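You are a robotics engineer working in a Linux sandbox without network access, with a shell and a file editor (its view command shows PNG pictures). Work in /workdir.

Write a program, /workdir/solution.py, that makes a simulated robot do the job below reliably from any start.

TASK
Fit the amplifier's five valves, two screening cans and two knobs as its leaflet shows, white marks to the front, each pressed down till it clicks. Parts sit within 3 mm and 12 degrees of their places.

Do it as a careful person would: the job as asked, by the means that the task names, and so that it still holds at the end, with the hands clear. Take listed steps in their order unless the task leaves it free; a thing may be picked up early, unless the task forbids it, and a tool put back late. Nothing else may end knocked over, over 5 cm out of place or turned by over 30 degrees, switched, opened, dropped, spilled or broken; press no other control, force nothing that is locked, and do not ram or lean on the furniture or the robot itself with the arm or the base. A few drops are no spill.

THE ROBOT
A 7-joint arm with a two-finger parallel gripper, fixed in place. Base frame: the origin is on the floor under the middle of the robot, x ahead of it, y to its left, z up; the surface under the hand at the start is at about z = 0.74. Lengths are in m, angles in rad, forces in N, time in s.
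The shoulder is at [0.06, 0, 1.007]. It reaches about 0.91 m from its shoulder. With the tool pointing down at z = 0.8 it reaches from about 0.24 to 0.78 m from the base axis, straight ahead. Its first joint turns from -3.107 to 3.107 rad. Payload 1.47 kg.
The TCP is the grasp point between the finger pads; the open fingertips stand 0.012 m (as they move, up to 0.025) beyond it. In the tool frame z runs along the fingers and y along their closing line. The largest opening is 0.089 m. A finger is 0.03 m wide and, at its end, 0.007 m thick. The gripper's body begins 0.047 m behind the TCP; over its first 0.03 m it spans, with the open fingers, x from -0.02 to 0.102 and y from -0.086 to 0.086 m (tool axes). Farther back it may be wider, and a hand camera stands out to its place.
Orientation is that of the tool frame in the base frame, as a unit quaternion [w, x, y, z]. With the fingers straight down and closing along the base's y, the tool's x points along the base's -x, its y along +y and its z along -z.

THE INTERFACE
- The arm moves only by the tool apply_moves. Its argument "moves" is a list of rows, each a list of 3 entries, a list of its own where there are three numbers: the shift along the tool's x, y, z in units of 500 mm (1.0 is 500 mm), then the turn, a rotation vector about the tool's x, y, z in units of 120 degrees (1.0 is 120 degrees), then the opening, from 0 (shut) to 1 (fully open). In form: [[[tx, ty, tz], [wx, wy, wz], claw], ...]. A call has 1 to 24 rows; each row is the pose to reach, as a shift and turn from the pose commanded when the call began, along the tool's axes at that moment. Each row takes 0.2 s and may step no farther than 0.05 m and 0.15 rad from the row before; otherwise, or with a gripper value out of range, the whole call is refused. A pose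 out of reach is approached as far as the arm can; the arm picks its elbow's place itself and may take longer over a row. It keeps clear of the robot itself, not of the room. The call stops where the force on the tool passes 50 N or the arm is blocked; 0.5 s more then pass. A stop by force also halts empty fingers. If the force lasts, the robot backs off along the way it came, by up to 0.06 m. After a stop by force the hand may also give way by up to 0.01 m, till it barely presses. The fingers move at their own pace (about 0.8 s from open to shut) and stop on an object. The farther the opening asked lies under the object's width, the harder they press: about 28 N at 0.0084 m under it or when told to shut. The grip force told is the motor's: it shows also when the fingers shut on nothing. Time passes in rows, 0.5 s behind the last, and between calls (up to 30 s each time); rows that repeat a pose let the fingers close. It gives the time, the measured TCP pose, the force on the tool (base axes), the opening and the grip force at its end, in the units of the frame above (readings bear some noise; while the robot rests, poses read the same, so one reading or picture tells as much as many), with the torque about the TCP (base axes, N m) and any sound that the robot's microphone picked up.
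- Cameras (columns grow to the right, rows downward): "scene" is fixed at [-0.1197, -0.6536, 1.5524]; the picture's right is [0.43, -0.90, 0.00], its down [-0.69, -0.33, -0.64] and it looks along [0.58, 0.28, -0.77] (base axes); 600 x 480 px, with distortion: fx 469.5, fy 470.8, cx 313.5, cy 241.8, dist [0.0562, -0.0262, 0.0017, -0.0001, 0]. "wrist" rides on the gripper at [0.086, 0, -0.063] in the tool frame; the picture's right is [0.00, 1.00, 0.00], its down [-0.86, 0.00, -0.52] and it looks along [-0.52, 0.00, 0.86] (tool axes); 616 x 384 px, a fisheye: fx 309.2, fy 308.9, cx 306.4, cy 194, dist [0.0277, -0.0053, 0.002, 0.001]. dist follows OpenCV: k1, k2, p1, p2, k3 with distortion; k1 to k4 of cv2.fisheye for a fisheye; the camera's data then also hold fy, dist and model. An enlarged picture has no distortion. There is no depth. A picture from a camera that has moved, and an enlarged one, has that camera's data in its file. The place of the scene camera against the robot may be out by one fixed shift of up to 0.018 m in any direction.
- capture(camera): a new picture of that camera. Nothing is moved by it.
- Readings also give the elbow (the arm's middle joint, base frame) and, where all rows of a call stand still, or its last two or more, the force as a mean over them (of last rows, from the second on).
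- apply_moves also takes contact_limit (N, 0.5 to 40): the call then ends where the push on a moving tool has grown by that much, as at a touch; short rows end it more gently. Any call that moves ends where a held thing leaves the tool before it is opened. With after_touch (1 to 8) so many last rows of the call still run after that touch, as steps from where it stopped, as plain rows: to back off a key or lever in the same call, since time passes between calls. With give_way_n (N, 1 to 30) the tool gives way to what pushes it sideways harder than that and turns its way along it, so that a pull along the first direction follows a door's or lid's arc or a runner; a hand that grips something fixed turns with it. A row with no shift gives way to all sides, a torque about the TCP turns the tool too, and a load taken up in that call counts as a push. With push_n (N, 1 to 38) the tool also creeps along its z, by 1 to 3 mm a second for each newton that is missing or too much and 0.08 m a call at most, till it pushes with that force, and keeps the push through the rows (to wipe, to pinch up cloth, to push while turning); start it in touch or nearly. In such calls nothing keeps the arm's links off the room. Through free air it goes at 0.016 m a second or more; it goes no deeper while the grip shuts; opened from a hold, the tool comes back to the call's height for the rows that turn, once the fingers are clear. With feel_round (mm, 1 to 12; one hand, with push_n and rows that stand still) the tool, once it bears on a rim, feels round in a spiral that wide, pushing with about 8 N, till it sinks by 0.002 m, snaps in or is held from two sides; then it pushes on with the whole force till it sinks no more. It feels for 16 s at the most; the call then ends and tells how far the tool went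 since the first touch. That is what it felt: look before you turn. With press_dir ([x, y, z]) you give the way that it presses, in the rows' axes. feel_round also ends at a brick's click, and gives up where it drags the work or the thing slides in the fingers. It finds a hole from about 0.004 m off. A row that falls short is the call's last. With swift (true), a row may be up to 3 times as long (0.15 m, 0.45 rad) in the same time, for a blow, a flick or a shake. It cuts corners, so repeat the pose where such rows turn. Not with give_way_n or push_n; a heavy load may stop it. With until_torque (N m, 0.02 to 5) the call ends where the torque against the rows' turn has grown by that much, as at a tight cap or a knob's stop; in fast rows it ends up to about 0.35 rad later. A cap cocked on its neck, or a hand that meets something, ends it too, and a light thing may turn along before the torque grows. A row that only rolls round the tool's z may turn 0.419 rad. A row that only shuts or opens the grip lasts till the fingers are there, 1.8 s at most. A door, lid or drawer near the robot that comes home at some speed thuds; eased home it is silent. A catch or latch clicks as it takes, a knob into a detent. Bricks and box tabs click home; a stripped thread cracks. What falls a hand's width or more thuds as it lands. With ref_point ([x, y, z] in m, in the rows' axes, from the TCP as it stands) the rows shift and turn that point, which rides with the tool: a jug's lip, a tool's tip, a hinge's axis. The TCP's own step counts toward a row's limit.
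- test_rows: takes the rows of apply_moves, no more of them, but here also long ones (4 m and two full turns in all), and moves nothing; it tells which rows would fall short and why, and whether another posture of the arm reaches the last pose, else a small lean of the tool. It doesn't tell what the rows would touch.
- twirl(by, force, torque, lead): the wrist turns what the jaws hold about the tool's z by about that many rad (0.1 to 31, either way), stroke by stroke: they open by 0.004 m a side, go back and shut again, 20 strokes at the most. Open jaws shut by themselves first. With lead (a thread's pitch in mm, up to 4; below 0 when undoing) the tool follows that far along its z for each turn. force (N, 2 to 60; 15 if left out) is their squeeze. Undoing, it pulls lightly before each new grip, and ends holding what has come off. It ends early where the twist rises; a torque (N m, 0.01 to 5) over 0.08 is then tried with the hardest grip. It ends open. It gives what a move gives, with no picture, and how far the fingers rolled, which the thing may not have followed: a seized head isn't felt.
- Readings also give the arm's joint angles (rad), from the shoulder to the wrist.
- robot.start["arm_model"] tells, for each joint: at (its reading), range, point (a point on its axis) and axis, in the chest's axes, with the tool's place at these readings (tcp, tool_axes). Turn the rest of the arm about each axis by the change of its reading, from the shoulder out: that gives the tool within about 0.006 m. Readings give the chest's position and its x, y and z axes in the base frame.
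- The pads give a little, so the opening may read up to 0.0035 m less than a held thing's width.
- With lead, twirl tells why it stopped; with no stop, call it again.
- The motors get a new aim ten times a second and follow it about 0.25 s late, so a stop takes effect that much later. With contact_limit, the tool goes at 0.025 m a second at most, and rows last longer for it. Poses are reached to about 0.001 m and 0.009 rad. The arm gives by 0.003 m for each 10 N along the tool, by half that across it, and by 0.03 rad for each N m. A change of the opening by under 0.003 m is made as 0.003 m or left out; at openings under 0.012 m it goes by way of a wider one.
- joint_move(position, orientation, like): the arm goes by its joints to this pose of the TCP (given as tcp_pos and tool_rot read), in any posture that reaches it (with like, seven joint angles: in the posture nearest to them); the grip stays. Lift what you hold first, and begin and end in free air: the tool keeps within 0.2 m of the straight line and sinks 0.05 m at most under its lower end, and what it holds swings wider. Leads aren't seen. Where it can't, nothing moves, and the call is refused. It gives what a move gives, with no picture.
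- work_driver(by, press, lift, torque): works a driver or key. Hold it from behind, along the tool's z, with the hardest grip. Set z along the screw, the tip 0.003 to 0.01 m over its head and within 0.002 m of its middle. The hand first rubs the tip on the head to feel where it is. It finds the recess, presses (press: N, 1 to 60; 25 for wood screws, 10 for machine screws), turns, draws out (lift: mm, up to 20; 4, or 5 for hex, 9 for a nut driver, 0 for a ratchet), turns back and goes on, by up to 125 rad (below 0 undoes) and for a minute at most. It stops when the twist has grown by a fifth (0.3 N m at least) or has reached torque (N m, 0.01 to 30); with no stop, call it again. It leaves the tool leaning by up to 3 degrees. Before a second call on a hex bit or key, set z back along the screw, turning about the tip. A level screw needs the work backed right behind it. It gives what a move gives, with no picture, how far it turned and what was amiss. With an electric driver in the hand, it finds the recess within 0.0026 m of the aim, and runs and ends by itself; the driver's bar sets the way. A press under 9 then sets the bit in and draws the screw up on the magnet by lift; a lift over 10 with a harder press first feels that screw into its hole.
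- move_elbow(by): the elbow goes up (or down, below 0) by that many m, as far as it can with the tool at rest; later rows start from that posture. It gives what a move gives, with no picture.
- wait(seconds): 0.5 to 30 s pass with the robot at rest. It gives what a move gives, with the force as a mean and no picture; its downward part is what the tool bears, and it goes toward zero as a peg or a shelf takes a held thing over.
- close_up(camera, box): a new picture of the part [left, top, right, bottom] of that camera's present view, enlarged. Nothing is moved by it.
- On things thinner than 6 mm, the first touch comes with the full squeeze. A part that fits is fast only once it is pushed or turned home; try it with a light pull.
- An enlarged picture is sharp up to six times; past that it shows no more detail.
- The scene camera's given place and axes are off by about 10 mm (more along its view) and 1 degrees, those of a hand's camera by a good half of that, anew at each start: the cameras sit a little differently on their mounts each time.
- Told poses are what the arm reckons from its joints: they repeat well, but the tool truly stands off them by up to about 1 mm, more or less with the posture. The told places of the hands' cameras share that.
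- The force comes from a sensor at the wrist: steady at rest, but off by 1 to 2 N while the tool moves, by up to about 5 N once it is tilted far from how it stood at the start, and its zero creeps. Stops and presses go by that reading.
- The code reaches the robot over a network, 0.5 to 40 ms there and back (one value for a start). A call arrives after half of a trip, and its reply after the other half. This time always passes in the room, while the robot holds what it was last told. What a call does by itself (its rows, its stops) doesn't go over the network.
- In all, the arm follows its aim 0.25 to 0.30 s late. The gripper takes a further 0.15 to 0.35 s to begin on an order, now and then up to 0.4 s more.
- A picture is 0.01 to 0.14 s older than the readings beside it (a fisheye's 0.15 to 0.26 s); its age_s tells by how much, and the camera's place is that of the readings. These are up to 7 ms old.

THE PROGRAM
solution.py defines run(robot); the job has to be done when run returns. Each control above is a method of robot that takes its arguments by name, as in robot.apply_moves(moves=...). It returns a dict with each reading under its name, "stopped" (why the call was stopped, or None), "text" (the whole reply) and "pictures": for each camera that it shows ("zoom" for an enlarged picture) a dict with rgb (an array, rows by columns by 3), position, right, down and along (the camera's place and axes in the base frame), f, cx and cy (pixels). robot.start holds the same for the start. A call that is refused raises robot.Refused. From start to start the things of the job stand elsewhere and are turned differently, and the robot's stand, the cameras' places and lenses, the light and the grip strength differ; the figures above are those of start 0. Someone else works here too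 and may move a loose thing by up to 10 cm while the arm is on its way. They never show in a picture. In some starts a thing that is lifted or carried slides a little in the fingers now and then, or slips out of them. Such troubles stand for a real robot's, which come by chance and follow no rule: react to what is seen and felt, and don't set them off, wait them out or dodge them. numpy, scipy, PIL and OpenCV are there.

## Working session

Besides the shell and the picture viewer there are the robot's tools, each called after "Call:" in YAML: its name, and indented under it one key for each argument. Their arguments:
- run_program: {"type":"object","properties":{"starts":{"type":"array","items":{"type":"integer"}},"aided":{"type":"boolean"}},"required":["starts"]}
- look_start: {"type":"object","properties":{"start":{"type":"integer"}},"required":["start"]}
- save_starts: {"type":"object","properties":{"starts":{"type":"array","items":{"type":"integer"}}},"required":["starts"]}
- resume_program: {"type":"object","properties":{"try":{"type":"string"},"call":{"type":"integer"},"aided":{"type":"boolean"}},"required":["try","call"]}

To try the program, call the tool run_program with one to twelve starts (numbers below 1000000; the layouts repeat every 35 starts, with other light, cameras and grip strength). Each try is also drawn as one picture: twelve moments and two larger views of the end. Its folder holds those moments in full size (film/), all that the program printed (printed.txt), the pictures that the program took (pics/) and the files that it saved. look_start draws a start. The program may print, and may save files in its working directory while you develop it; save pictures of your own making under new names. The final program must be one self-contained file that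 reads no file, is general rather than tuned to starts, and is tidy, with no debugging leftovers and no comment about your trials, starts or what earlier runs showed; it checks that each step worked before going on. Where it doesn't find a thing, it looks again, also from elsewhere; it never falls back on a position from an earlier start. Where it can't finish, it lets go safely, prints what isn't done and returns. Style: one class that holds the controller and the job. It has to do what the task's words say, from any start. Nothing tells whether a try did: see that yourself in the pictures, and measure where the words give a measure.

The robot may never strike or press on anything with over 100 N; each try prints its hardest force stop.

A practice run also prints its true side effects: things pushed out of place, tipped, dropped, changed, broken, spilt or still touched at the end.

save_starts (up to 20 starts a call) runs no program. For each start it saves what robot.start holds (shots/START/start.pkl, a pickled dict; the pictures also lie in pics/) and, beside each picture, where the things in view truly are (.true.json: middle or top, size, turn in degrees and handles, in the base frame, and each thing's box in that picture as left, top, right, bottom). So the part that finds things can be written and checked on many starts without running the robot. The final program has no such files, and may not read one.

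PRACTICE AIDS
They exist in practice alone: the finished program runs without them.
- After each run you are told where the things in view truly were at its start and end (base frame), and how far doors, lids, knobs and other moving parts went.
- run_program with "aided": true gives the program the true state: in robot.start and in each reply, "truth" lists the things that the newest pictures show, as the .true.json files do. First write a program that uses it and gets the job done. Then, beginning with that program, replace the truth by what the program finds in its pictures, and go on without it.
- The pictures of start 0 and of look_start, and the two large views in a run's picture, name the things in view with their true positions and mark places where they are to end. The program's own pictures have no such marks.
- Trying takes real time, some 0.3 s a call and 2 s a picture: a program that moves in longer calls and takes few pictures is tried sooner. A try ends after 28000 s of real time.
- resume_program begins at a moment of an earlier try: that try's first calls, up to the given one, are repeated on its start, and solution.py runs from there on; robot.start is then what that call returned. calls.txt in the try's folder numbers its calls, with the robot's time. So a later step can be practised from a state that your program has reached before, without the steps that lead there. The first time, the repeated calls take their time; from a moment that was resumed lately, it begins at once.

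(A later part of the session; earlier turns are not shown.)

```bash
cd /workdir; ls dev; wc -l dev/p*.py; cat dev/p1_geom.py
```

```text
base.py
build.sh
cal.py
drop_tail.py
grip_view.py
hook.py
hook_drop.py
hook_probe.py
layout.py
lg.py
mont.py
p1_geom.py
p2_vis.py
p3_ctrl.py
p4_job.py
probe.py
sheet.py
side.py
survey.py
t1.py
t10.py
t11.py
t2.py
t3.py
t4.py
t5.py
t6.py
t7.py
t8.py
t9.py
util.py
  161 dev/p1_geom.py
  313 dev/p2_vis.py
  327 dev/p3_ctrl.py
  516 dev/p4_job.py
    4 dev/probe.py
 1321 total
"""Fits the valves, screening cans and knobs of the valve amplifier, in the leaflet's order.

The hand camera is calibrated on the pin holes of the sockets.  Parts are found and measured by
fitting the outlines of bodies of revolution to enlarged pictures.  Every part is measured again
in the fingers, in one picture with its seat, and is then pressed down till it clicks.

Frames are 4 x 4 matrices in the base frame.  A part's frame has its origin in the middle of its
underside, z along its axis and x toward its white mark.  The chassis frame has its origin at the
height of the socket tops, x toward the front and z up.
"""
import re
from functools import cache
from itertools import product
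from types import SimpleNamespace as Record

import cv2
import numpy as np
from scipy.optimize import least_squares
from scipy.spatial.transform import Rotation

MM = 0.001
DEG = np.pi / 180
UP = np.array([0.0, 0.0, 1.0])

# The amplifier, in the chassis frame.
TABLE, PLATE, RACK_TOP = -62 * MM, -16 * MM, -40 * MM
SOCKETS = MM * np.array([[-56, 0, 0], [12, -40, 0], [12, 40, 0], [12, -120, 0], [12, 120, 0]])
SHAFTS = MM * np.array([[68, -80, -12], [68, 80, -12]])
CHASSIS_BOX = MM * np.array([[-97, -172, -99], [97, 172, -15]])
TRANSFORMER_BOX = MM * np.array([[-95, 68, -70], [-30, 150, 42]])  # and its mirror image
RACK_BOX = MM * np.array([[-40, -34, -30], [40, 34, 0]])  # the piece of a rack round one hole, from its mouth
TICK = MM * np.array([22, 0, -4])  # the red tick on the plate, from its shaft
PIN_RING = 8.75 * MM * np.array([[np.cos(a), np.sin(a), 0] for a in np.arange(22.5, 360, 45) * DEG])

# The hand, in the tool frame.
MAX_OPENING = 0.089
CAMERA_PLACE = np.array([0.086, 0.0, -0.063])
CAMERA_AXES = np.array([[0, 1, 0], [-0.855, 0, -0.518], [-0.518, 0, 0.855]]).T

# Taking and fitting.
OPEN_MARGIN, APPROACH = 22 * MM, 50 * MM
LEANS = (0, 8, 16, 24, 32, -8, -16, -24)


def unit(v):
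    return v / np.maximum(np.linalg.norm(v, axis=-1, keepdims=True), 1e-9)


def frame(origin=(0, 0, 0), turn=(0, 0, 0)):
    """A frame from its origin and a rotation vector or matrix."""
    pose = np.eye(4)
    pose[:3, :3] = turn if np.ndim(turn) == 2 else Rotation.from_rotvec(turn).as_matrix()
    pose[:3, 3] = origin
    return pose


def spun(angle):
    return frame(turn=(0, 0, angle))


def shifted(pose, shift):
    return frame(shift) @ pose


def carry(pose, points):
    """Points given in a frame, expressed in that frame's parent."""
    return np.asarray(points) @ pose[:3, :3].T + pose[:3, 3]


def inverse(pose):
    return frame(-pose[:3, :3].T @ pose[:3, 3], pose[:3, :3].T)


def rotation_vector(pose):
    return Rotation.from_matrix(pose[:3, :3]).as_rotvec()


def wrap(angle):
    return (angle + np.pi) % (2 * np.pi) - np.pi


def heading(v):
    return np.arctan2(v[1], v[0])


def level(angle):
    """The level unit vector (or vectors) of a heading."""
    return np.stack([np.cos(angle), np.sin(angle), np.zeros_like(angle)], -1)


def hand_frame(spin, lean):
    """The tool pointing down -z, its camera toward the heading `spin` and lowered by `lean`."""
    return spun(spin) @ frame(turn=(0, lean, 0)) @ frame(turn=(np.pi, 0, 0))


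# ---------------------------------------------------------------- pictures

def project(view, points):
    local = (points - view.pose[:3, 3]) @ view.pose[:3, :3]
    return view.centre + view.f * local[..., :2] / np.maximum(local[..., 2:], 1e-3)


def sample(image, pixels):
    """The image's values at the pixels (..., 2); zero outside it."""
    flat = np.ascontiguousarray(pixels, np.float32).reshape(-1, 2)
    padded = np.pad(flat, ((0, -len(flat) % 1024), (0, 0))).reshape(-1, 1024, 2)
    values = cv2.remap(image, padded, None, cv2.INTER_LINEAR)
    return values.reshape(-1, *image.shape[2:])[:len(flat)].reshape(*pixels.shape[:-1], *image.shape[2:])


def grid(half, step):
    ticks = step * np.arange(-round(half / step), round(half / step) + 1)
    x, y = np.meshgrid(ticks, ticks)
    return np.stack([x, y, np.zeros_like(x)], -1)


def socket_pattern(view, table_z):
    """The best match of the five sockets in a picture: (score, chassis frame)."""
    step = 2 * MM
    plane = grid(0.8, step) + [0.5, 0, table_z - TABLE]
    blue = sample(view.rgb[..., 2].copy(), project(view, plane))
    radius = np.linalg.norm(grid(24 * MM, step), axis=-1)
    disc = np.select([radius < 5 * MM, radius < 17 * MM], [0.1, 1.0], 0.4).astype(np.float32)
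    match = cv2.matchTemplate(np.log(blue + 10), cv2.GaussianBlur(disc, (0, 0), 0.8), cv2.TM_CCOEFF_NORMED)
    match = np.pad(np.nan_to_num(match), len(disc) // 2) * (blue > 0)
    widened = cv2.dilate(match, np.ones((5, 5)))
    rows, cols = np.nonzero((match == widened) & (match > 0.3))
    best = (0.0, None)
    for yaw in np.arange(0, 360, 1.5) * DEG:
        offsets = carry(spun(yaw), SOCKETS - SOCKETS[0])[:, :2] / step
        scores = sample(widened, np.stack([cols, rows], -1)[:, None] + offsets).mean(1) if len(rows) else [0]
        k = np.argmax(scores)
        if scores[k] > best[0]:
            best = (scores[k], frame(plane[rows[k], cols[k]], (0, 0, yaw)) @ frame(-SOCKETS[0]))
    return best


def pin_holes(view, socket, reach):
    """The pixels of a socket's eight pin holes, sought within `reach` of its frame, or None."""
    step = 0.2 * MM
    face = grid(12 * MM, step)
    pattern = np.where(np.linalg.norm(face, axis=-1) < 4 * MM, 0.3, 1.0).astype(np.float32)
    for pin in PIN_RING:
        pattern[np.linalg.norm(face - pin, axis=-1) < 1.1 * MM] = 0
    gray = view.rgb.mean(2)
    patch = sample(gray, project(view, carry(socket, grid(12 * MM + reach, step))))
    match = cv2.matchTemplate(patch, cv2.GaussianBlur(pattern, (0, 0), 1.5), cv2.TM_CCOEFF_NORMED)
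    _, score, _, corner = cv2.minMaxLoc(match)
    if score < 0.6:
        return None
    pins = PIN_RING + np.r_[(np.array(corner) - len(match) // 2) * step, 0]
    window = grid(2 * MM, step).reshape(-1, 3)
    radius = np.linalg.norm(window, axis=1)
    for _ in range(4):
        values = sample(gray, project(view, carry(socket, pins[:, None] + window)))
        white = np.median(values[:, (radius > 1.6 * MM) & (radius < 2 * MM)], axis=1, keepdims=True)
        darkness = np.clip(0.88 - values / (white + 1), 0, None) * (radius < 1.8 * MM)
        if darkness.max(1).min() < 0.08:
            return None
        pins = pins + darkness @ window / darkness.sum(1, keepdims=True)
    return project(view, carry(socket, pins))
```

```bash
cd /workdir; cat dev/p2_vis.py
```

```text
# ---------------------------------------------------------------- parts and their outlines

def shape(radius, height, rims, walls):
    """A body of revolution, given in mm.

    rims: (z, radius, whether it shows from the side, the end that it lies on: 1 top, -1 underside, 0 neither)
    walls: (z, radius, z, radius) of the cones and cylinders that make its silhouette
    """
    return Record(radius=radius * MM, height=height * MM,
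                  rims=np.array(rims) * [MM, MM, 1, 1], walls=np.array(walls) * MM)


def part_kind(name, body, tint, probes, grip, width, spigot, entry, hover, marks, tilts):
    """A kind of part, given in mm.

    tint, probes: the bounds of its colour (see `tints`), and points of it that show that colour
    grip, width: the height over its underside at which the TCP takes it, and how wide it is there
    spigot: how far its spigot stands out below
    entry, hover: the heights over its seat at which it meets the seat's mouth and at which it is measured
    marks: the strokes of its white mark, each as radius and z of one end and of the other, and its width
    tilts: the tilts, in degrees, at which it may be let go of on the table, the handiest first
    """
    return Record(**vars(body), name=name, tint=np.array(tint), probes=MM * np.array(probes), grip=grip * MM,
                  width=width * MM, spigot=spigot * MM, entry=entry * MM, hover=hover * MM,
                  marks=[MM * np.array(stroke) for stroke in marks], tilts=tilts)


def valve_kind(name, radius, height, rims, wall, tint, grip, width):
    body = shape(radius, height, [(0.25, 15.75, 1, -1), (17.25, 16, 1, 0), *rims], [(1, 15.9, 16, 15.9), wall])
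    return part_kind(name, body, tint, [(0, 0, z) for z in (24, 30, 36, 42)], grip, width,
                     spigot=14, entry=14, hover=40, marks=[(16, 3, 16, 13, 3.6)], tilts=(0, 90))


DARK, REDDISH, BRIGHT_METAL = ((-9, -9, -9), (-0.3, 0.5, 9)), ((-9, 0.45, -9), (9, 9, 9)), ((-0.4, -9, -9), (9, 9, -0.2))
CROSS = np.array([(1, 0, 0), (0, 1, 0), (-1, 0, 0), (0, -1, 0)])
BROWN = valve_kind("brown valve", 21, 86, [(25.6, 12, 1, 0), (64.75, 12, 1, 0), (80.5, 13, 1, 1), (86, 7.5, 1, 1)],
                   (26, 15, 48, 20.7), DARK, grip=64, width=41)
BLACK = valve_kind("black valve", 16, 82, [(25.25, 12, 1, 0), (60.25, 12, 1, 0), (71.75, 14.5, 1, 0), (78.75, 11.5, 1, 1)],
                   (24, 15, 70, 15), DARK, grip=70, width=30)
RED = valve_kind("red valve", 16, 58, [(56.25, 10, 1, 1)], (24, 13.5, 50, 13.5), REDDISH, grip=50, width=27)
CAN = part_kind("screening can",
                shape(20.5, 80, [(0, 20.5, 1, -1), (80, 20.5, 1, 1), (80, 8.75, 0, 1), (0, 18.5, 0, -1)],
                      [(2, 20.5, 78, 20.5)]),
                BRIGHT_METAL, [*(14.5 * CROSS + 80 * UP), *(z * UP for z in (25, 35, 45, 55))],
                grip=68, width=41, spigot=0, entry=16, hover=84, marks=[], tilts=(0, 90, 180))
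KNOB = part_kind("knob", shape(16, 19, [(0, 15.75, 1, -1), (4.25, 16, 1, 0), (19, 10.75, 1, 1)], [(5, 12, 17, 12)]),
                 DARK, 6 * CROSS + 12 * UP,
                 grip=30, width=24, spigot=0, entry=11.5, hover=28,
                 marks=[(15, 19.2, 4, 19.2, 2.2), (18, 6, 18, 16, 2.2)], tilts=(0, 30, 45, 75, 102, 180))
KINDS = [BROWN, BLACK, RED, CAN, KNOB]
SEATED_RED = shape(18.25, 74, [(0, 18.2, 1, 0), (14.4, 18.2, 1, 0), (16.25, 15.75, 1, 0), (33.25, 16, 1, 0)],
                   [(1, 18.25, 14, 18.25), (17, 15.9, 32, 15.9), (40, 13.5, 66, 13.5)])
RACK_HOLE = shape(11, 0, [(0, 11, 0, 1)], [])


def seats():
    """The seats in the leaflet's order, each with the landmark that it is measured by."""
    rows = [*zip([BROWN, BLACK, BLACK, RED, RED], SOCKETS, ["pins"] * 5),
            *((CAN, socket + PLATE * UP, SEATED_RED) for socket in SOCKETS[3:]),
            *((KNOB, shaft, "tick") for shaft in SHAFTS)]
    return [Record(kind=kind, place=place, landmark=landmark, part=None) for kind, place, landmark in rows]


def is_upright(pose):
    return pose[2, 2] > 0.9


def lowest_point(kind, pose):
    """The height of the lowest point of a part, leaving out its spigot."""
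    z, radius = np.vstack([kind.rims[:, :2], kind.walls.reshape(-1, 2)]).T
    return pose[2, 3] + (z * pose[2, 2] - radius * np.hypot(*pose[:2, 2])).min()


def resting(kind, tilt, turn=0.0):
    """A part's frame when it rests on the origin, tilted (in degrees) with its top toward the heading `turn`."""
    pose = spun(turn) @ frame(turn=(0, tilt * DEG, 0)) @ frame(-kind.height / 2 * UP)
    return shifted(pose, -lowest_point(kind, pose) * UP)


def stances(kind, tilt):
    """The frames of a part resting at a tilt, turned every way."""
    count = 1 if tilt in (0, 180) else 8 if tilt < 45 else 36
    return [resting(kind, tilt, turn) for turn in np.arange(count) * 2 * np.pi / count]


def middle_of(part):
    return carry(part.pose, part.kind.height / 2 * UP)


def outline(kind, origins, axes, eye, count):
    """Edge points, their tangents and whether they show, for N poses: (N, M, 3), (N, M, 3), (N, M)."""
    sight = eye - origins
    eye_z = (sight * axes).sum(1, keepdims=True)
    toward = sight - eye_z * axes
    eye_r = np.linalg.norm(toward, axis=1, keepdims=True) + 1e-9
    basis = np.stack([toward / eye_r, np.cross(axes, toward / eye_r), axes], 1)
    points, tangents, shows = [], [], []
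    angles = (np.arange(count) + 0.5) * 2 * np.pi / count + 0 * eye_z
    for z, radius, from_side, end in kind.rims:
        points.append(radius * level(angles) + z * UP)
        tangents.append(level(angles + np.pi / 2))
        shows.append((from_side * np.cos(angles) * eye_r > radius) | (end * (eye_z - z) > 0.12 * eye_r))
    for (z0, r0, z1, r1), side in product(kind.walls, (-1, 1)):
        grazing = (r0 + (r1 - r0) * (eye_z - z0) / (z1 - z0)) / eye_r
        outward = level(side * np.arccos(np.clip(grazing, -1, 1)))
        shares = np.linspace(0, 1, max(2, int(count * (z1 - z0) / 0.12)))[:, None]
        run = (r1 - r0) * outward + (z1 - z0) * UP
        points.append(r0 * outward + z0 * UP + shares * run)
        tangents.append(unit(run) + 0 * shares)
        shows.append((abs(grazing) < 0.9) & (shares.T >= 0))
    return (origins[:, None] + np.concatenate(points, 1) @ basis, np.concatenate(tangents, 1) @ basis,
            np.concatenate(shows, 1))


def outline_pixels(kind, origins, axes, view, count):
    """The outline in a picture: pixels, unit normals and whether each can be seen there."""
    points, tangents, shows = outline(kind, origins, axes, view.pose[:3, 3], count)
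    pixels = project(view, points)
    along = unit(project(view, points + 0.2 * MM * tangents) - pixels)
    return pixels, along[..., ::-1] * [-1, 1], shows & (sample(open_field(view), pixels) > 0.99)


def open_field(view):
    """1 where the picture shows the room, 0 where it shows the fingers."""
    if not hasattr(view, "free"):
        view.free = np.ones(view.rgb.shape[:2], np.float32)
        for low, high in [*finger_boxes(view.width), ([-0.03, -0.06, -0.06], [0.024, 0.06, -0.047])]:
            corners = np.array(list(product(*zip(np.array(low) - 1.2 * MM, np.array(high) + 1.2 * MM))))
            pixels = np.clip(project(view, carry(view.tool, corners)), -2e4, 2e4)
            cv2.fillConvexPoly(view.free, cv2.convexHull(pixels.astype(np.int32)), 0)
    return view.free


def masked(view, points):
    """The view without the part of it that a body with these corner points hides."""
    free = open_field(view).copy()
    hull = cv2.convexHull(np.clip(project(view, points), -2e4, 2e4).astype(np.int32))
    cv2.fillConvexPoly(free, hull, 0)
    cv2.polylines(free, [hull], True, 0, 12)
    return Record(**{**vars(view), "free": free})


def tones(view):
    """The picture on a scale on which equal steps are about equally sure."""
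    return np.log(view.rgb + 0.3 * np.median(view.rgb.mean(2)) + 4)


def edge_field(view, blur):
    """Per pixel the direction of the edge through it, as a doubled angle weighted from 0 to 1."""
    fields = vars(view).setdefault("fields", {})
    blur = max(round(2 * blur) / 2, 1.0)
    if blur not in fields:
        smooth = cv2.GaussianBlur(tones(view), (0, 0), blur)
        gx, gy = np.gradient(smooth * np.float32(2.5 * blur), axis=(1, 0))
        xx, yy, xy = (gx * gx).mean(2), (gy * gy).mean(2), (gx * gy).mean(2)
        fields[blur] = np.dstack([xx - yy, 2 * xy]) / (xx + yy + 0.05 ** 2)[..., None]
    return fields[blur]


def edge_scores(kind, origins, axes, view, slack, count=20):
    """For N poses the sum of their outline's agreement with the picture's edges, and its number of points."""
    blur = slack * view.f / np.linalg.norm(origins.mean(0) - view.pose[:3, 3])
    pixels, normals, shows = outline_pixels(kind, origins, axes, view, count)
    doubled = np.stack([normals[..., 0] ** 2 - normals[..., 1] ** 2, 2 * normals[..., 0] * normals[..., 1]], -1)
    return ((sample(edge_field(view, blur), pixels) * doubled).sum(-1) * shows).sum(1), shows.sum(1)


def nearest_edges(view, pixels, normals, reach):
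    """The offset along each normal of the likeliest edge within `reach` pixels, and its weight."""
    steps = np.arange(-np.ceil(reach) - 2, np.ceil(reach) + 2.1, 0.5)
    lines = pixels[:, None] + steps[:, None] * normals[:, None]
    along = normals[:, None, ::-1] * [-1, 1]
    if not hasattr(view, "smooth"):
        view.smooth = cv2.GaussianBlur(np.sqrt(view.rgb + 8), (0, 0), 0.9)
    profile = np.mean([sample(view.smooth, lines + k * along) for k in (-3, -1.5, 0, 1.5, 3)], axis=0)
    slope = np.linalg.norm(profile[:, 2:] - profile[:, :-2], axis=2) / profile.mean((1, 2))[:, None]
    middle = slope[:, 1:-1]
    peaks = (middle >= slope[:, :-2]) & (middle > slope[:, 2:])
    merit = peaks * np.sqrt(middle) * np.exp(-0.5 * (steps[2:-2] / reach) ** 2)
    rows, k = np.arange(len(pixels)), merit.argmax(1)
    before, peak, after = (slope[rows, k + i] for i in range(3))
    offsets = steps[k + 2] + 0.25 * np.clip((after - before) / (2 * peak - before - after + 1e-9), -1, 1)
    return offsets, peaks[rows, k] * peak ** 2 / (peak ** 2 + 0.02 ** 2)


def fit_outline(kind, pose, views, freedoms, reaches=(2.5, 1.2, 0.6, 0.4), least=30):
    """Fits a part's frame to the edges in the views: (frame, share of its outline that lies on edges).

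    freedoms: rows of (shift, turn about the part's middle) in the base frame, each as large as is expected.
    least: the share is reckoned of at least so many points a view.
    """
    middle = carry(pose, [0, 0, kind.height / 2])

    def placed(x):
        twist = x @ freedoms
        return frame(middle + twist[:3], twist[3:]) @ frame(-middle) @ pose

    def pixels_at(x, view):
        moved = placed(x)
        return [a[0] for a in outline_pixels(kind, moved[None, :3, 3], moved[None, :3, 2], view, 72)]

    x, share = np.zeros(len(freedoms)), 0.0
    for reach in reaches:
        gaps, slopes, weights = [], [], []
        for view in views:
            scale = view.f * MM / np.linalg.norm(middle - view.pose[:3, 3])
            pixels, normals, shows = pixels_at(x, view)
            if shows.any():
                offsets, sure = nearest_edges(view, pixels[shows], normals[shows], max(reach * scale, 1.5))
                moved = [(pixels_at(x + 0.01 * e, view)[0] - pixels) / 0.01 for e in np.eye(len(x))]
                gaps.append(offsets / max(scale, 2))
                slopes.append((np.array(moved) * normals).sum(2).T[shows] / max(scale, 2))
                weights.append(sure)
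        if not gaps:
            break
        gaps, slopes, weights = np.concatenate(gaps), np.concatenate(slopes), np.concatenate(weights)
        change = np.zeros(len(x))
        for spread in reach * np.array([1, 0.7, 0.5, 0.35, 0.35]):
            trust = weights / (1 + ((gaps - slopes @ change) / spread) ** 2) / (3 * spread) ** 2
            change = np.linalg.solve(slopes.T * trust @ slopes + np.eye(len(x)), slopes.T * trust @ gaps - x)
        x = x + change
        share = np.sum(weights * (abs(gaps - slopes @ change) < 0.4)) / max(len(gaps), least * len(views))
    return placed(x), share


def fit_resting(kind, pose, views, doubt, free=False):
    """Fits the frame of a part at rest, which may be out by `doubt`; its height and tilt only if they are `free`."""
    freedoms = np.diag([doubt, doubt, *((doubt, 0.15, 0.15) if free else (0.5 * MM, 0.004, 0.004)), 0.1])
    reaches = [reach for reach in (6, 4, 4, 2.5, 1.2, 0.6, 0.4) if reach * MM <= doubt]
    return fit_outline(kind, pose, views, freedoms[:5] if is_upright(pose) else freedoms, reaches, 80)


def fit_unknown(kind, pose, views, doubt, fallen):
    """The same, but it also settles which end of a lying part is its top, and how a fallen one is propped up."""
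    middle = frame(kind.height / 2 * UP)
    guesses = [pose] if is_upright(pose) else [pose, pose @ middle @ frame(turn=(np.pi, 0, 0)) @ inverse(middle)]
    fits = [fit_resting(kind, guess, views, doubt) for guess in guesses]
    if fallen:
        free_fits = [fit_resting(kind, guess, views, 6 * MM, free=True) for guess in guesses]
        fits += [(fitted, share - 0.05) for fitted, share in free_fits]
    return max(fits, key=lambda fit: fit[1])


def tints(view):
    """Per pixel the logarithms of brightness, red over green and red over blue, less their medians."""
    if not hasattr(view, "tints"):
        logs = np.log(cv2.GaussianBlur(view.rgb, (0, 0), 1.5) + 8)
        values = np.dstack([logs.mean(2), logs[..., 0] - logs[..., 1], logs[..., 0] - logs[..., 2]])
        view.tints = values - np.median(values[open_field(view) > 0], axis=0)
    return view.tints


def has_tint(kind, stance, spots, views):
    """Whether the views that see each spot show the colour of a part resting there."""
    passed, seen = 0, 0
    for view in views:
        pixels = project(view, spots[..., None, :] + carry(stance, kind.probes))
        free, values = (sample(open_field(view), pixels) > 0.99).all(-1), sample(tints(view), pixels)
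        passed, seen = passed + free * ((values > kind.tint[0]) & (values < kind.tint[1])).all(-1).sum(-1), seen + free
    return (seen > 0) & (passed >= 2 * seen)


def likely_frames(kind, poses, spots, allowed, views, count):
    """The frames, among the poses set at their allowed spots of a grid, whose outlines agree best with the views."""
    slack = 0.45 * np.linalg.norm(np.diff(spots, axis=1), axis=-1).min()
    scores = np.zeros((len(poses), *spots.shape[:2]))
    for stance, score, mask in zip(poses, scores, allowed):
        origins = spots[mask] + stance[:3, 3]
        if len(origins):
            sums, counts = np.sum([edge_scores(kind, origins, stance[:3, 2] + 0 * origins, view, slack)
                                   for view in views], 0)
            score[mask] = sums / (counts + 15)
    best, which = scores.max(0), scores.argmax(0)
    peaks = np.argwhere((best == cv2.dilate(best, np.ones((7, 7)))) & (best > 0))
    peaks = peaks[np.argsort(-best[tuple(peaks.T)])[:count]]
    return [shifted(poses[which[row, col]], spots[row, col]) for row, col in peaks]


def find_mark(kind, pose, views):
    """The turn about the part's z at which its white mark is seen, or None."""
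    angles = np.arange(-180, 180) * DEG
    outward, across = level(angles), level(angles + np.pi / 2)
    total, weight = 0, 0
    for (r0, z0, r1, z1, wide), view in product(kind.marks, views):
        line = np.array([r * outward + z * UP for r, z in np.linspace([r0, z0], [r1, z1], 8)])
        points = np.array([line + share * wide * across for share in (-1, -0.8, -0.15, 0.15, 0.8, 1)])
        pixels = project(view, carry(pose, points))
        pale = np.log(sample(view.rgb, pixels)[..., 1:].min(-1) + 10)
        contrast = pale[2:4].min(0) - np.maximum(pale[:2].min(0), pale[4:].min(0))
        sight = unit(carry(inverse(pose), view.pose[:3, 3]) - line.mean(0))
        facing = (unit((z1 - z0) * outward + (r0 - r1) * UP) * sight).sum(1)
        seen = np.clip(5 * facing - 0.7, 0, 1) * (sample(open_field(view), pixels) > 0.99).all((0, 1))
        total, weight = total + seen * np.quantile(contrast, 0.3, axis=0), weight + seen
    scores = total / np.maximum(weight, 1)
    if scores.max() < 0.25:
        return None
    near = np.clip(scores - 0.4 * scores.max(), 0, None) * (abs(wrap(angles - angles[scores.argmax()])) < 15 * DEG)
    return heading(near @ outward)


def find_tick(view, shaft):
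    """The shift of the red tick from its place in front of a shaft's frame, or None."""
    patch = grid(8 * MM, 0.1 * MM)
    colours = sample(view.rgb, project(view, carry(shaft, patch + TICK))) + 5
    redness = np.log(colours[..., 0] / colours[..., 1])
    redness = np.clip(redness - np.median(redness) - 0.2, 0, 0.3)
    match = cv2.filter2D(redness, -1, np.ones((21, 61)) / (21 * 61))
    if match.max() < 0.12:
        return None
    redness *= (abs(patch - patch.reshape(-1, 3)[match.argmax()]) < [4 * MM, 2 * MM, 1]).all(-1)
    return shaft[:3, :3] @ np.average(patch.reshape(-1, 3), axis=0, weights=redness.ravel())
```

```bash
cd /workdir; cat dev/p3_ctrl.py
```

```text
# ---------------------------------------------------------------- clearances

def fingertip(opening):
    """How far the fingertips stand beyond the TCP; the fingers swing on 55 mm links."""
    return -0.030 + np.sqrt(0.055 ** 2 - (opening / 2 - 0.009) ** 2)


def finger_boxes(opening):
    """The fingers and their links as (low corner, high corner) in the tool frame."""
    tip, inner = fingertip(opening), opening / 2
    stages = [(15, 7, 0, 18), (15, 13, 18, 33), (16, 25, 33, 56), (12, 42, 56, 105)]
    return [([-wide, min(side * inner, side * (inner + thick)), tip - far],
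             [wide, max(side * inner, side * (inner + thick)), tip - near])
            for side in (-1, 1) for wide, thick, near, far in MM * np.array(stages)]


@cache
def hand_points(opening):
    """Points on the edges of the hand and its camera, in the tool frame."""
    body = MM * np.array([[[-21, -52, -77], [21, 52, -47]], [[-38, -52, -150], [38, 52, -77]],
                          [[68, -17, -95], [104, 17, -48]], [[-62, -18, -135], [-30, 18, -77]],
                          [[-50, -50, -260], [50, 50, -150]]])
    points = []
    for low, high in [*finger_boxes(opening), *body]:
        ticks = [np.linspace(a, b, 2 + int((b - a) / 0.014)) for a, b in zip(low, high)]
        box = np.array(list(product(*ticks)))
        points.append(box[(np.isclose(box, low) | np.isclose(box, high)).sum(1) >= 2])
    return np.vstack(points)


def box_distance(points, low, high):
    excess = np.maximum(np.array(low) - points, points - np.array(high))
    return np.linalg.norm(np.maximum(excess, 0), axis=-1) + np.minimum(excess.max(-1), 0)


def post_distance(points, pose, radius, low, high):
    local = carry(inverse(pose), points)
    flat = np.stack([np.hypot(local[..., 0], local[..., 1]), local[..., 2]], -1)
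    return box_distance(flat, (-radius, low), (radius, high))


class Setback(Exception):
    """A step did not work out; the job looks again and takes it up anew."""


class Impasse(Setback):
    """A setback that another attempt would not mend."""


class AmplifierFitter:
    """The arm's controller and the job."""

    def __init__(self, robot):
        self.robot = robot
        self.clicked = False
        self.note(robot.start)
        self.free_force = self.force
        self.opening = MAX_OPENING
        self.table = 0.74
        self.camera_error = np.eye(4)
        self.chassis = None
        self.seats = seats()
        self.parts = []
        self.racks = []
        self.held = None
        model, chest = robot.start["arm_model"], np.array(robot.start["chest position"])
        self.arm = Record(rest=np.array(model["at"]), limits=np.array(model["range"]),
                          points=np.array(model["point"]) + chest, axes=unit(np.array(model["axis"])),
                          tool=frame(np.array(model["tcp"]) + chest, np.array(model["tool_axes"]).T))
        self.shoulder = self.arm.points[0]

    # ------------------------------------------------------------ the arm

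    def note(self, reply):
        """Takes the readings of a reply."""
        self.reply = reply
        self.tool = frame(reply["tcp_pos"], Rotation.from_quat(np.roll(reply["tool_rot"], -1)).as_matrix())
        self.force = np.array(reply.get("mean force", reply["force"]), float)
        self.width = reply["gripper_width"]
        self.joints = np.array(reply["joint angles"])
        self.listen(reply)

    def listen(self, reply):
        """Keeps track of whether the part at hand has snapped home, or has popped out again."""
        for sound in re.findall("snap|click|pop", str(reply.get("heard", ""))):
            self.clicked = sound != "pop"

    def forward(self, joints):
        """Tool frames and Jacobians for rows of joint angles."""
        chain = np.tile(np.eye(4), (len(joints), 1, 1))
        points, axes = [], []
        for point, axis, angles in zip(self.arm.points, self.arm.axes, (joints - self.arm.rest).T):
            points.append(chain[:, :3, :3] @ point + chain[:, :3, 3])
            axes.append(chain[:, :3, :3] @ axis)
            link = np.tile(np.eye(4), (len(joints), 1, 1))
            link[:, :3, :3] = Rotation.from_rotvec(angles[:, None] * axis).as_matrix()
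            link[:, :3, 3] = point - link[:, :3, :3] @ point
            chain = chain @ link
        tools, points, axes = chain @ self.arm.tool, np.stack(points, 1), np.stack(axes, 1)
        jacobians = np.concatenate([np.cross(axes, tools[:, None, :3, 3] - points), 0.3 * axes], 2)
        return tools, jacobians.transpose(0, 2, 1)

    def postures(self, poses):
        """Elbow-up joint angles for tool frames, and whether each lies well within the arm's range."""
        poses = np.array(poses).reshape(-1, 4, 4)
        joints = np.tile([0.0, 0.4, 0.0, 1.5, 0.0, 1.2, 0.0], (len(poses), 1))
        joints[:, 0] = heading((poses[:, :3, 3] - 0.2 * poses[:, :3, 2] - self.shoulder).T)
        joints[:, 6] = heading(np.einsum("nij,ni->jn", self.forward(joints)[0][:, :3, :3], poses[:, :3, 0]))
        for _ in range(25):
            tools, jacobians = self.forward(joints)
            turn = Rotation.from_matrix(poses[:, :3, :3] @ tools[:, :3, :3].transpose(0, 2, 1)).as_rotvec()
            error = np.hstack([poses[:, :3, 3] - tools[:, :3, 3], 0.3 * turn])
            jacobians[:, :, 2] = 0
            damped = jacobians @ jacobians.transpose(0, 2, 1) + 2e-4 * np.eye(6)
            change = jacobians.transpose(0, 2, 1) @ np.linalg.solve(damped, error[..., None])
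            joints += np.clip(change[..., 0], -0.3, 0.3)
        joints[:, 6] = wrap(joints[:, 6])
        inside = ((joints > self.arm.limits[:, 0] + 0.14) & (joints < self.arm.limits[:, 1] - 0.14)).all(1)
        bent = (joints[:, 3] > 0.42) & (joints[:, 3] < 2.7) & (abs(joints[:, 4]) < 1.6) & (joints[:, 5] > 0.2)
        return joints, (np.linalg.norm(error, axis=1) < 0.001) & inside & bent

    def send(self, shifts, turns=None, **options):
        """One call of rows, given as shifts and turns in the tool's axes."""
        turns = np.zeros_like(shifts) if turns is None else turns
        rows = [[(np.array(shift) / 0.5).tolist(), (np.array(turn) / (120 * DEG)).tolist(),
                 float(self.opening / MAX_OPENING)] for shift, turn in zip(shifts, turns)]
        self.note(self.robot.apply_moves(moves=rows, **options))
        return not self.reply["stopped"]

    def move(self, pose, step=0.04, **options):
        """Goes straight to a tool frame; False if the move was stopped."""
        for _ in range(8):
            change = inverse(self.tool) @ pose
            shift, turn = change[:3, 3], rotation_vector(change)
            count = int(max(np.linalg.norm(shift) / step, np.linalg.norm(turn) / 0.13)) + 1
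            shares = np.minimum(np.arange(1, min(count + 1, 24) + 1) / count, 1)[:, None]
            if not self.send(shares * shift, shares * turn, **options):
                return False
            if count <= 24:
                break
        return True

    def settle(self, pose, point):
        """Goes to a tool frame and corrects till a point of the tool frame is where it should be."""
        for _ in range(5):
            if not self.move(pose):
                raise Setback("the hand met something on its way")
            if np.linalg.norm(carry(self.tool, point) - carry(pose, point)) < 0.3 * MM:
                return

    def feel(self, pose):
        """Goes straight toward a tool frame till a light touch; True if there was one."""
        self.free_force = self.force
        return not self.move(pose, step=4 * MM, contact_limit=4)

    def set_opening(self, opening):
        self.opening = float(np.clip(opening, 0, MAX_OPENING))
        self.send(np.zeros((3, 3)))

    def fixed_clearance(self, points):
        """The distance of points from the chassis, its transformers and the leaflet behind it."""
        if self.chassis is None:
            return np.full(points.shape[:-1], np.inf)
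        local = carry(inverse(self.chassis), points)
        local[..., 1] = abs(local[..., 1])
        leaflet_face = (local[..., 0] + 0.135) * 0.92 + (local[..., 2] - TABLE) * 0.39
        return np.minimum.reduce([box_distance(local, *CHASSIS_BOX), box_distance(local, *TRANSFORMER_BOX),
                                  np.maximum.reduce([leaflet_face, local[..., 2] - 0.21, local[..., 1] - 0.29])])

    def clearance(self, points, ignore=()):
        """The distance of points from all that is known to stand on the table."""
        gaps = [self.fixed_clearance(points)]
        if self.chassis is not None:
            gaps += [post_distance(points, self.chassis @ frame(socket), 18 * MM, PLATE, 0) for socket in SOCKETS]
        gaps += [box_distance(carry(inverse(rack), points), *RACK_BOX) for rack in self.racks]
        gaps += [post_distance(points, part.pose, part.kind.radius, 0, part.kind.height)
                 for part in self.parts if part is not self.held and not any(part is other for other in ignore)]
        return np.minimum.reduce(gaps)

    def held_points(self):
        """Points on the held part, in the tool frame."""
        kind, ring = self.held.kind, level(np.arange(0, 360, 15) * DEG)
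        rings = [kind.radius * ring + z * UP for z in np.linspace(0, kind.height, 4)]
        return carry(self.held.in_hand, np.vstack([*rings, 4 * MM * ring - kind.spigot * UP]))

    def moving_points(self):
        """Points on the hand and on what it holds, in the tool frame."""
        hand = hand_points(max(self.width, self.opening))
        return np.vstack([hand, self.held_points()]) if self.held else hand

    def raised(self, pose, height):
        """A tool frame over `pose` with the hand that high over the table, drawn in as far as the reach asks."""
        lowest = carry(pose, self.moving_points())[:, 2].min()
        rise = max(self.table + height - lowest, 0) * UP
        inward = -level(heading(pose[:3, 3] - self.shoulder))
        choices = [shifted(pose, rise + k * 0.015 * inward) for k in range(12)]
        joints, fine = self.postures(choices)
        k = np.argmax(fine)
        return choices[k], joints[k]

    def swing(self, pose, first, last):
        """Goes by the joints to a tool frame; a way that is refused is followed in short straight moves."""
        try:
            orientation = np.roll(Rotation.from_matrix(pose[:3, :3]).as_quat(), 1)
            self.note(self.robot.joint_move(position=pose[:3, 3].tolist(), orientation=orientation.tolist(),
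                                            like=last.tolist()))
        except self.robot.Refused:
            for tool in self.forward(np.linspace(first, last, int(abs(last - first).max() / 0.5) + 2))[0][1:]:
                if not self.move(tool):
                    break

    def travel(self, pose):
        """Goes up, across above everything on the table, and down to a tool frame."""
        points = self.moving_points()[::3]
        for height in (0.15, 0.19, 0.24, 0.3):
            (start, first), (end, last) = self.raised(self.tool, height), self.raised(pose, height)
            path = self.forward(np.linspace(first, last, 25))[0]
            if self.clearance(np.array([carry(tool, points) for tool in path])).min() > 0.025:
                break
        if np.linalg.norm(start[:3, 3] - self.tool[:3, 3]) > 0.005:
            self.move(start)
        self.check_hold()
        self.swing(end, first, last)
        self.check_hold()
        if not self.move(pose) or np.linalg.norm(self.tool[:3, 3] - pose[:3, 3]) > 0.01:
            self.check_hold()
            raise Setback("the arm did not get where it was sent")

    def check_hold(self):
        if self.held and self.width < 0.5 * self.held.kind.width:
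            raise Setback(f"the {self.held.kind.name} slipped out of the fingers")

    # ------------------------------------------------------------ looking

    def picture(self, camera, box):
        reply = self.robot.close_up(camera=camera, box=[int(round(edge)) for edge in box])
        self.listen(reply)
        shot = reply["pictures"]["zoom"]
        axes = Rotation.from_matrix(np.array([shot["right"], shot["down"], shot["along"]]).T).as_matrix()
        told = frame(shot["position"], axes)
        return Record(rgb=shot["rgb"].astype(np.float32), f=shot["f"], centre=np.array([shot["cx"], shot["cy"]]),
                      told=told, pose=told @ self.camera_error if camera == "wrist" else told,
                      tool=self.tool, width=self.width)

    def look(self, target, radius):
        """An enlarged picture from the hand of all within `radius` of a point."""
        lens = self.robot.start["pictures"]["wrist"]
        height, width = lens["rgb"].shape[:2]
        ray = carry(inverse(self.tool @ frame(CAMERA_PLACE, CAMERA_AXES) @ self.camera_error), target)
        middle = [lens["cx"], lens["cy"]] + lens["f"] * np.arccos(unit(ray)[2]) * unit(ray[:2])
        middle = np.clip(middle, 20, [width - 20, height - 20])
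        half = max(lens["f"] * np.arctan(radius / np.linalg.norm(ray)), 52)
        half = np.minimum(half, np.minimum(middle, [width, height] - middle))
        return self.picture("wrist", [*(middle - half), *(middle + half)])

    def viewpoints(self, target, distance, headings, leans=(10, 20, 0, 32), ignore=(), free_sight=True):
        """For each heading (from the target to the camera) a tool frame with a free view, where there is one."""
        ray = np.array([-np.sin(23 * DEG), 0, np.cos(23 * DEG)])
        poses = np.array([frame(target) @ hand_frame(spin, lean * DEG) @ frame(-CAMERA_PLACE - distance * ray)
                          for spin in headings for lean in leans])
        _, fine = self.postures(poses)
        points, found = self.moving_points(), []
        for group, reached in zip(poses.reshape(len(headings), -1, 4, 4), fine.reshape(len(headings), -1)):
            for pose in group[reached]:
                sight = np.linspace(target, carry(pose, CAMERA_PLACE), 30)[5:]
                hidden = free_sight and self.clearance(sight, ignore).min() < 0.008
                if self.clearance(carry(pose, points)).min() > 0.02 and not hidden:
                    found.append(pose)
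                    break
        return found

    # ------------------------------------------------------------ the chassis

    def find_chassis(self):
        """Finds the chassis roughly: with the scene camera, or else with the hand's from above."""
        height, width = self.robot.start["pictures"]["scene"]["rgb"].shape[:2]
        for azimuth in (None, 0.1, -0.7, 0.7, -1.4, 1.4):
            if azimuth is None:
                view = self.picture("scene", [0, 0, width, height])
            else:
                self.travel(frame(0.45 * level(azimuth) + (self.table + 0.33) * UP) @ hand_frame(azimuth + 2.8, 0))
                view = self.look(carry(self.tool, [-0.08, 0, 0.3]), 0.4)
            score, self.chassis = socket_pattern(view, self.table)
            if score > 0.55:
                return
        raise Setback("the amplifier was not found")

    def calibrate(self):
        """Fixes the chassis frame and the hand camera's error from several views of the sockets."""
        front, views, sightings = heading(self.chassis[:3, 0]), [], []
        for turn, lean in ((20, 12), (60, 0), (105, 5), (35, 28), (-25, 0), (-65, 12), (-100, 0)):
            middle = carry(self.chassis, [-0.005, 0, 0])
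            poses = self.viewpoints(middle, 0.25, front + (turn + np.array([0, 12, -12])) * DEG, (lean, lean + 12, lean + 24))
            if not poses:
                continue
            self.travel(poses[0])
            view = self.look(middle, 0.17 if views else 0.23)
            score, rough = socket_pattern(view, self.table)
            if score < 0.5:
                continue
            if not views:
                self.chassis = rough
            for socket in SOCKETS:
                pixels = pin_holes(view, rough @ frame(socket), 6 * MM)
                if pixels is not None:
                    sightings.append((len(views), socket + PIN_RING, pixels))
            views.append(view)
        if len({k for k, _, _ in sightings}) < 3:
            raise Setback("the sockets were not seen well enough")

        def unpack(x):
            return frame(x[:3], x[3:6]), self.chassis @ frame(x[6:9], (0, 0, x[9])), x[10:].reshape(-1, 6)

        def misfit(x):
            error, chassis, wobble = unpack(x)
            seen = [Record(pose=view.told @ frame(w[:3], w[3:]) @ error, f=view.f, centre=view.centre)
                    for view, w in zip(views, wobble)]
            gaps = [(project(seen[k], carry(chassis, pins)) - pixels).ravel() / 0.2 for k, pins, pixels in sightings]
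            return np.concatenate([*gaps, (wobble / np.repeat([0.4 * MM, 0.001], 3)).ravel(),
                                   x[:6] / np.repeat([8 * MM, DEG], 3)])

        fit = least_squares(misfit, np.zeros(10 + 6 * len(views)), x_scale=MM)
        fit = least_squares(misfit, fit.x, x_scale=MM, loss="soft_l1")
        self.camera_error, self.chassis, _ = unpack(fit.x)
        self.table = self.chassis[2, 3] + TABLE
```

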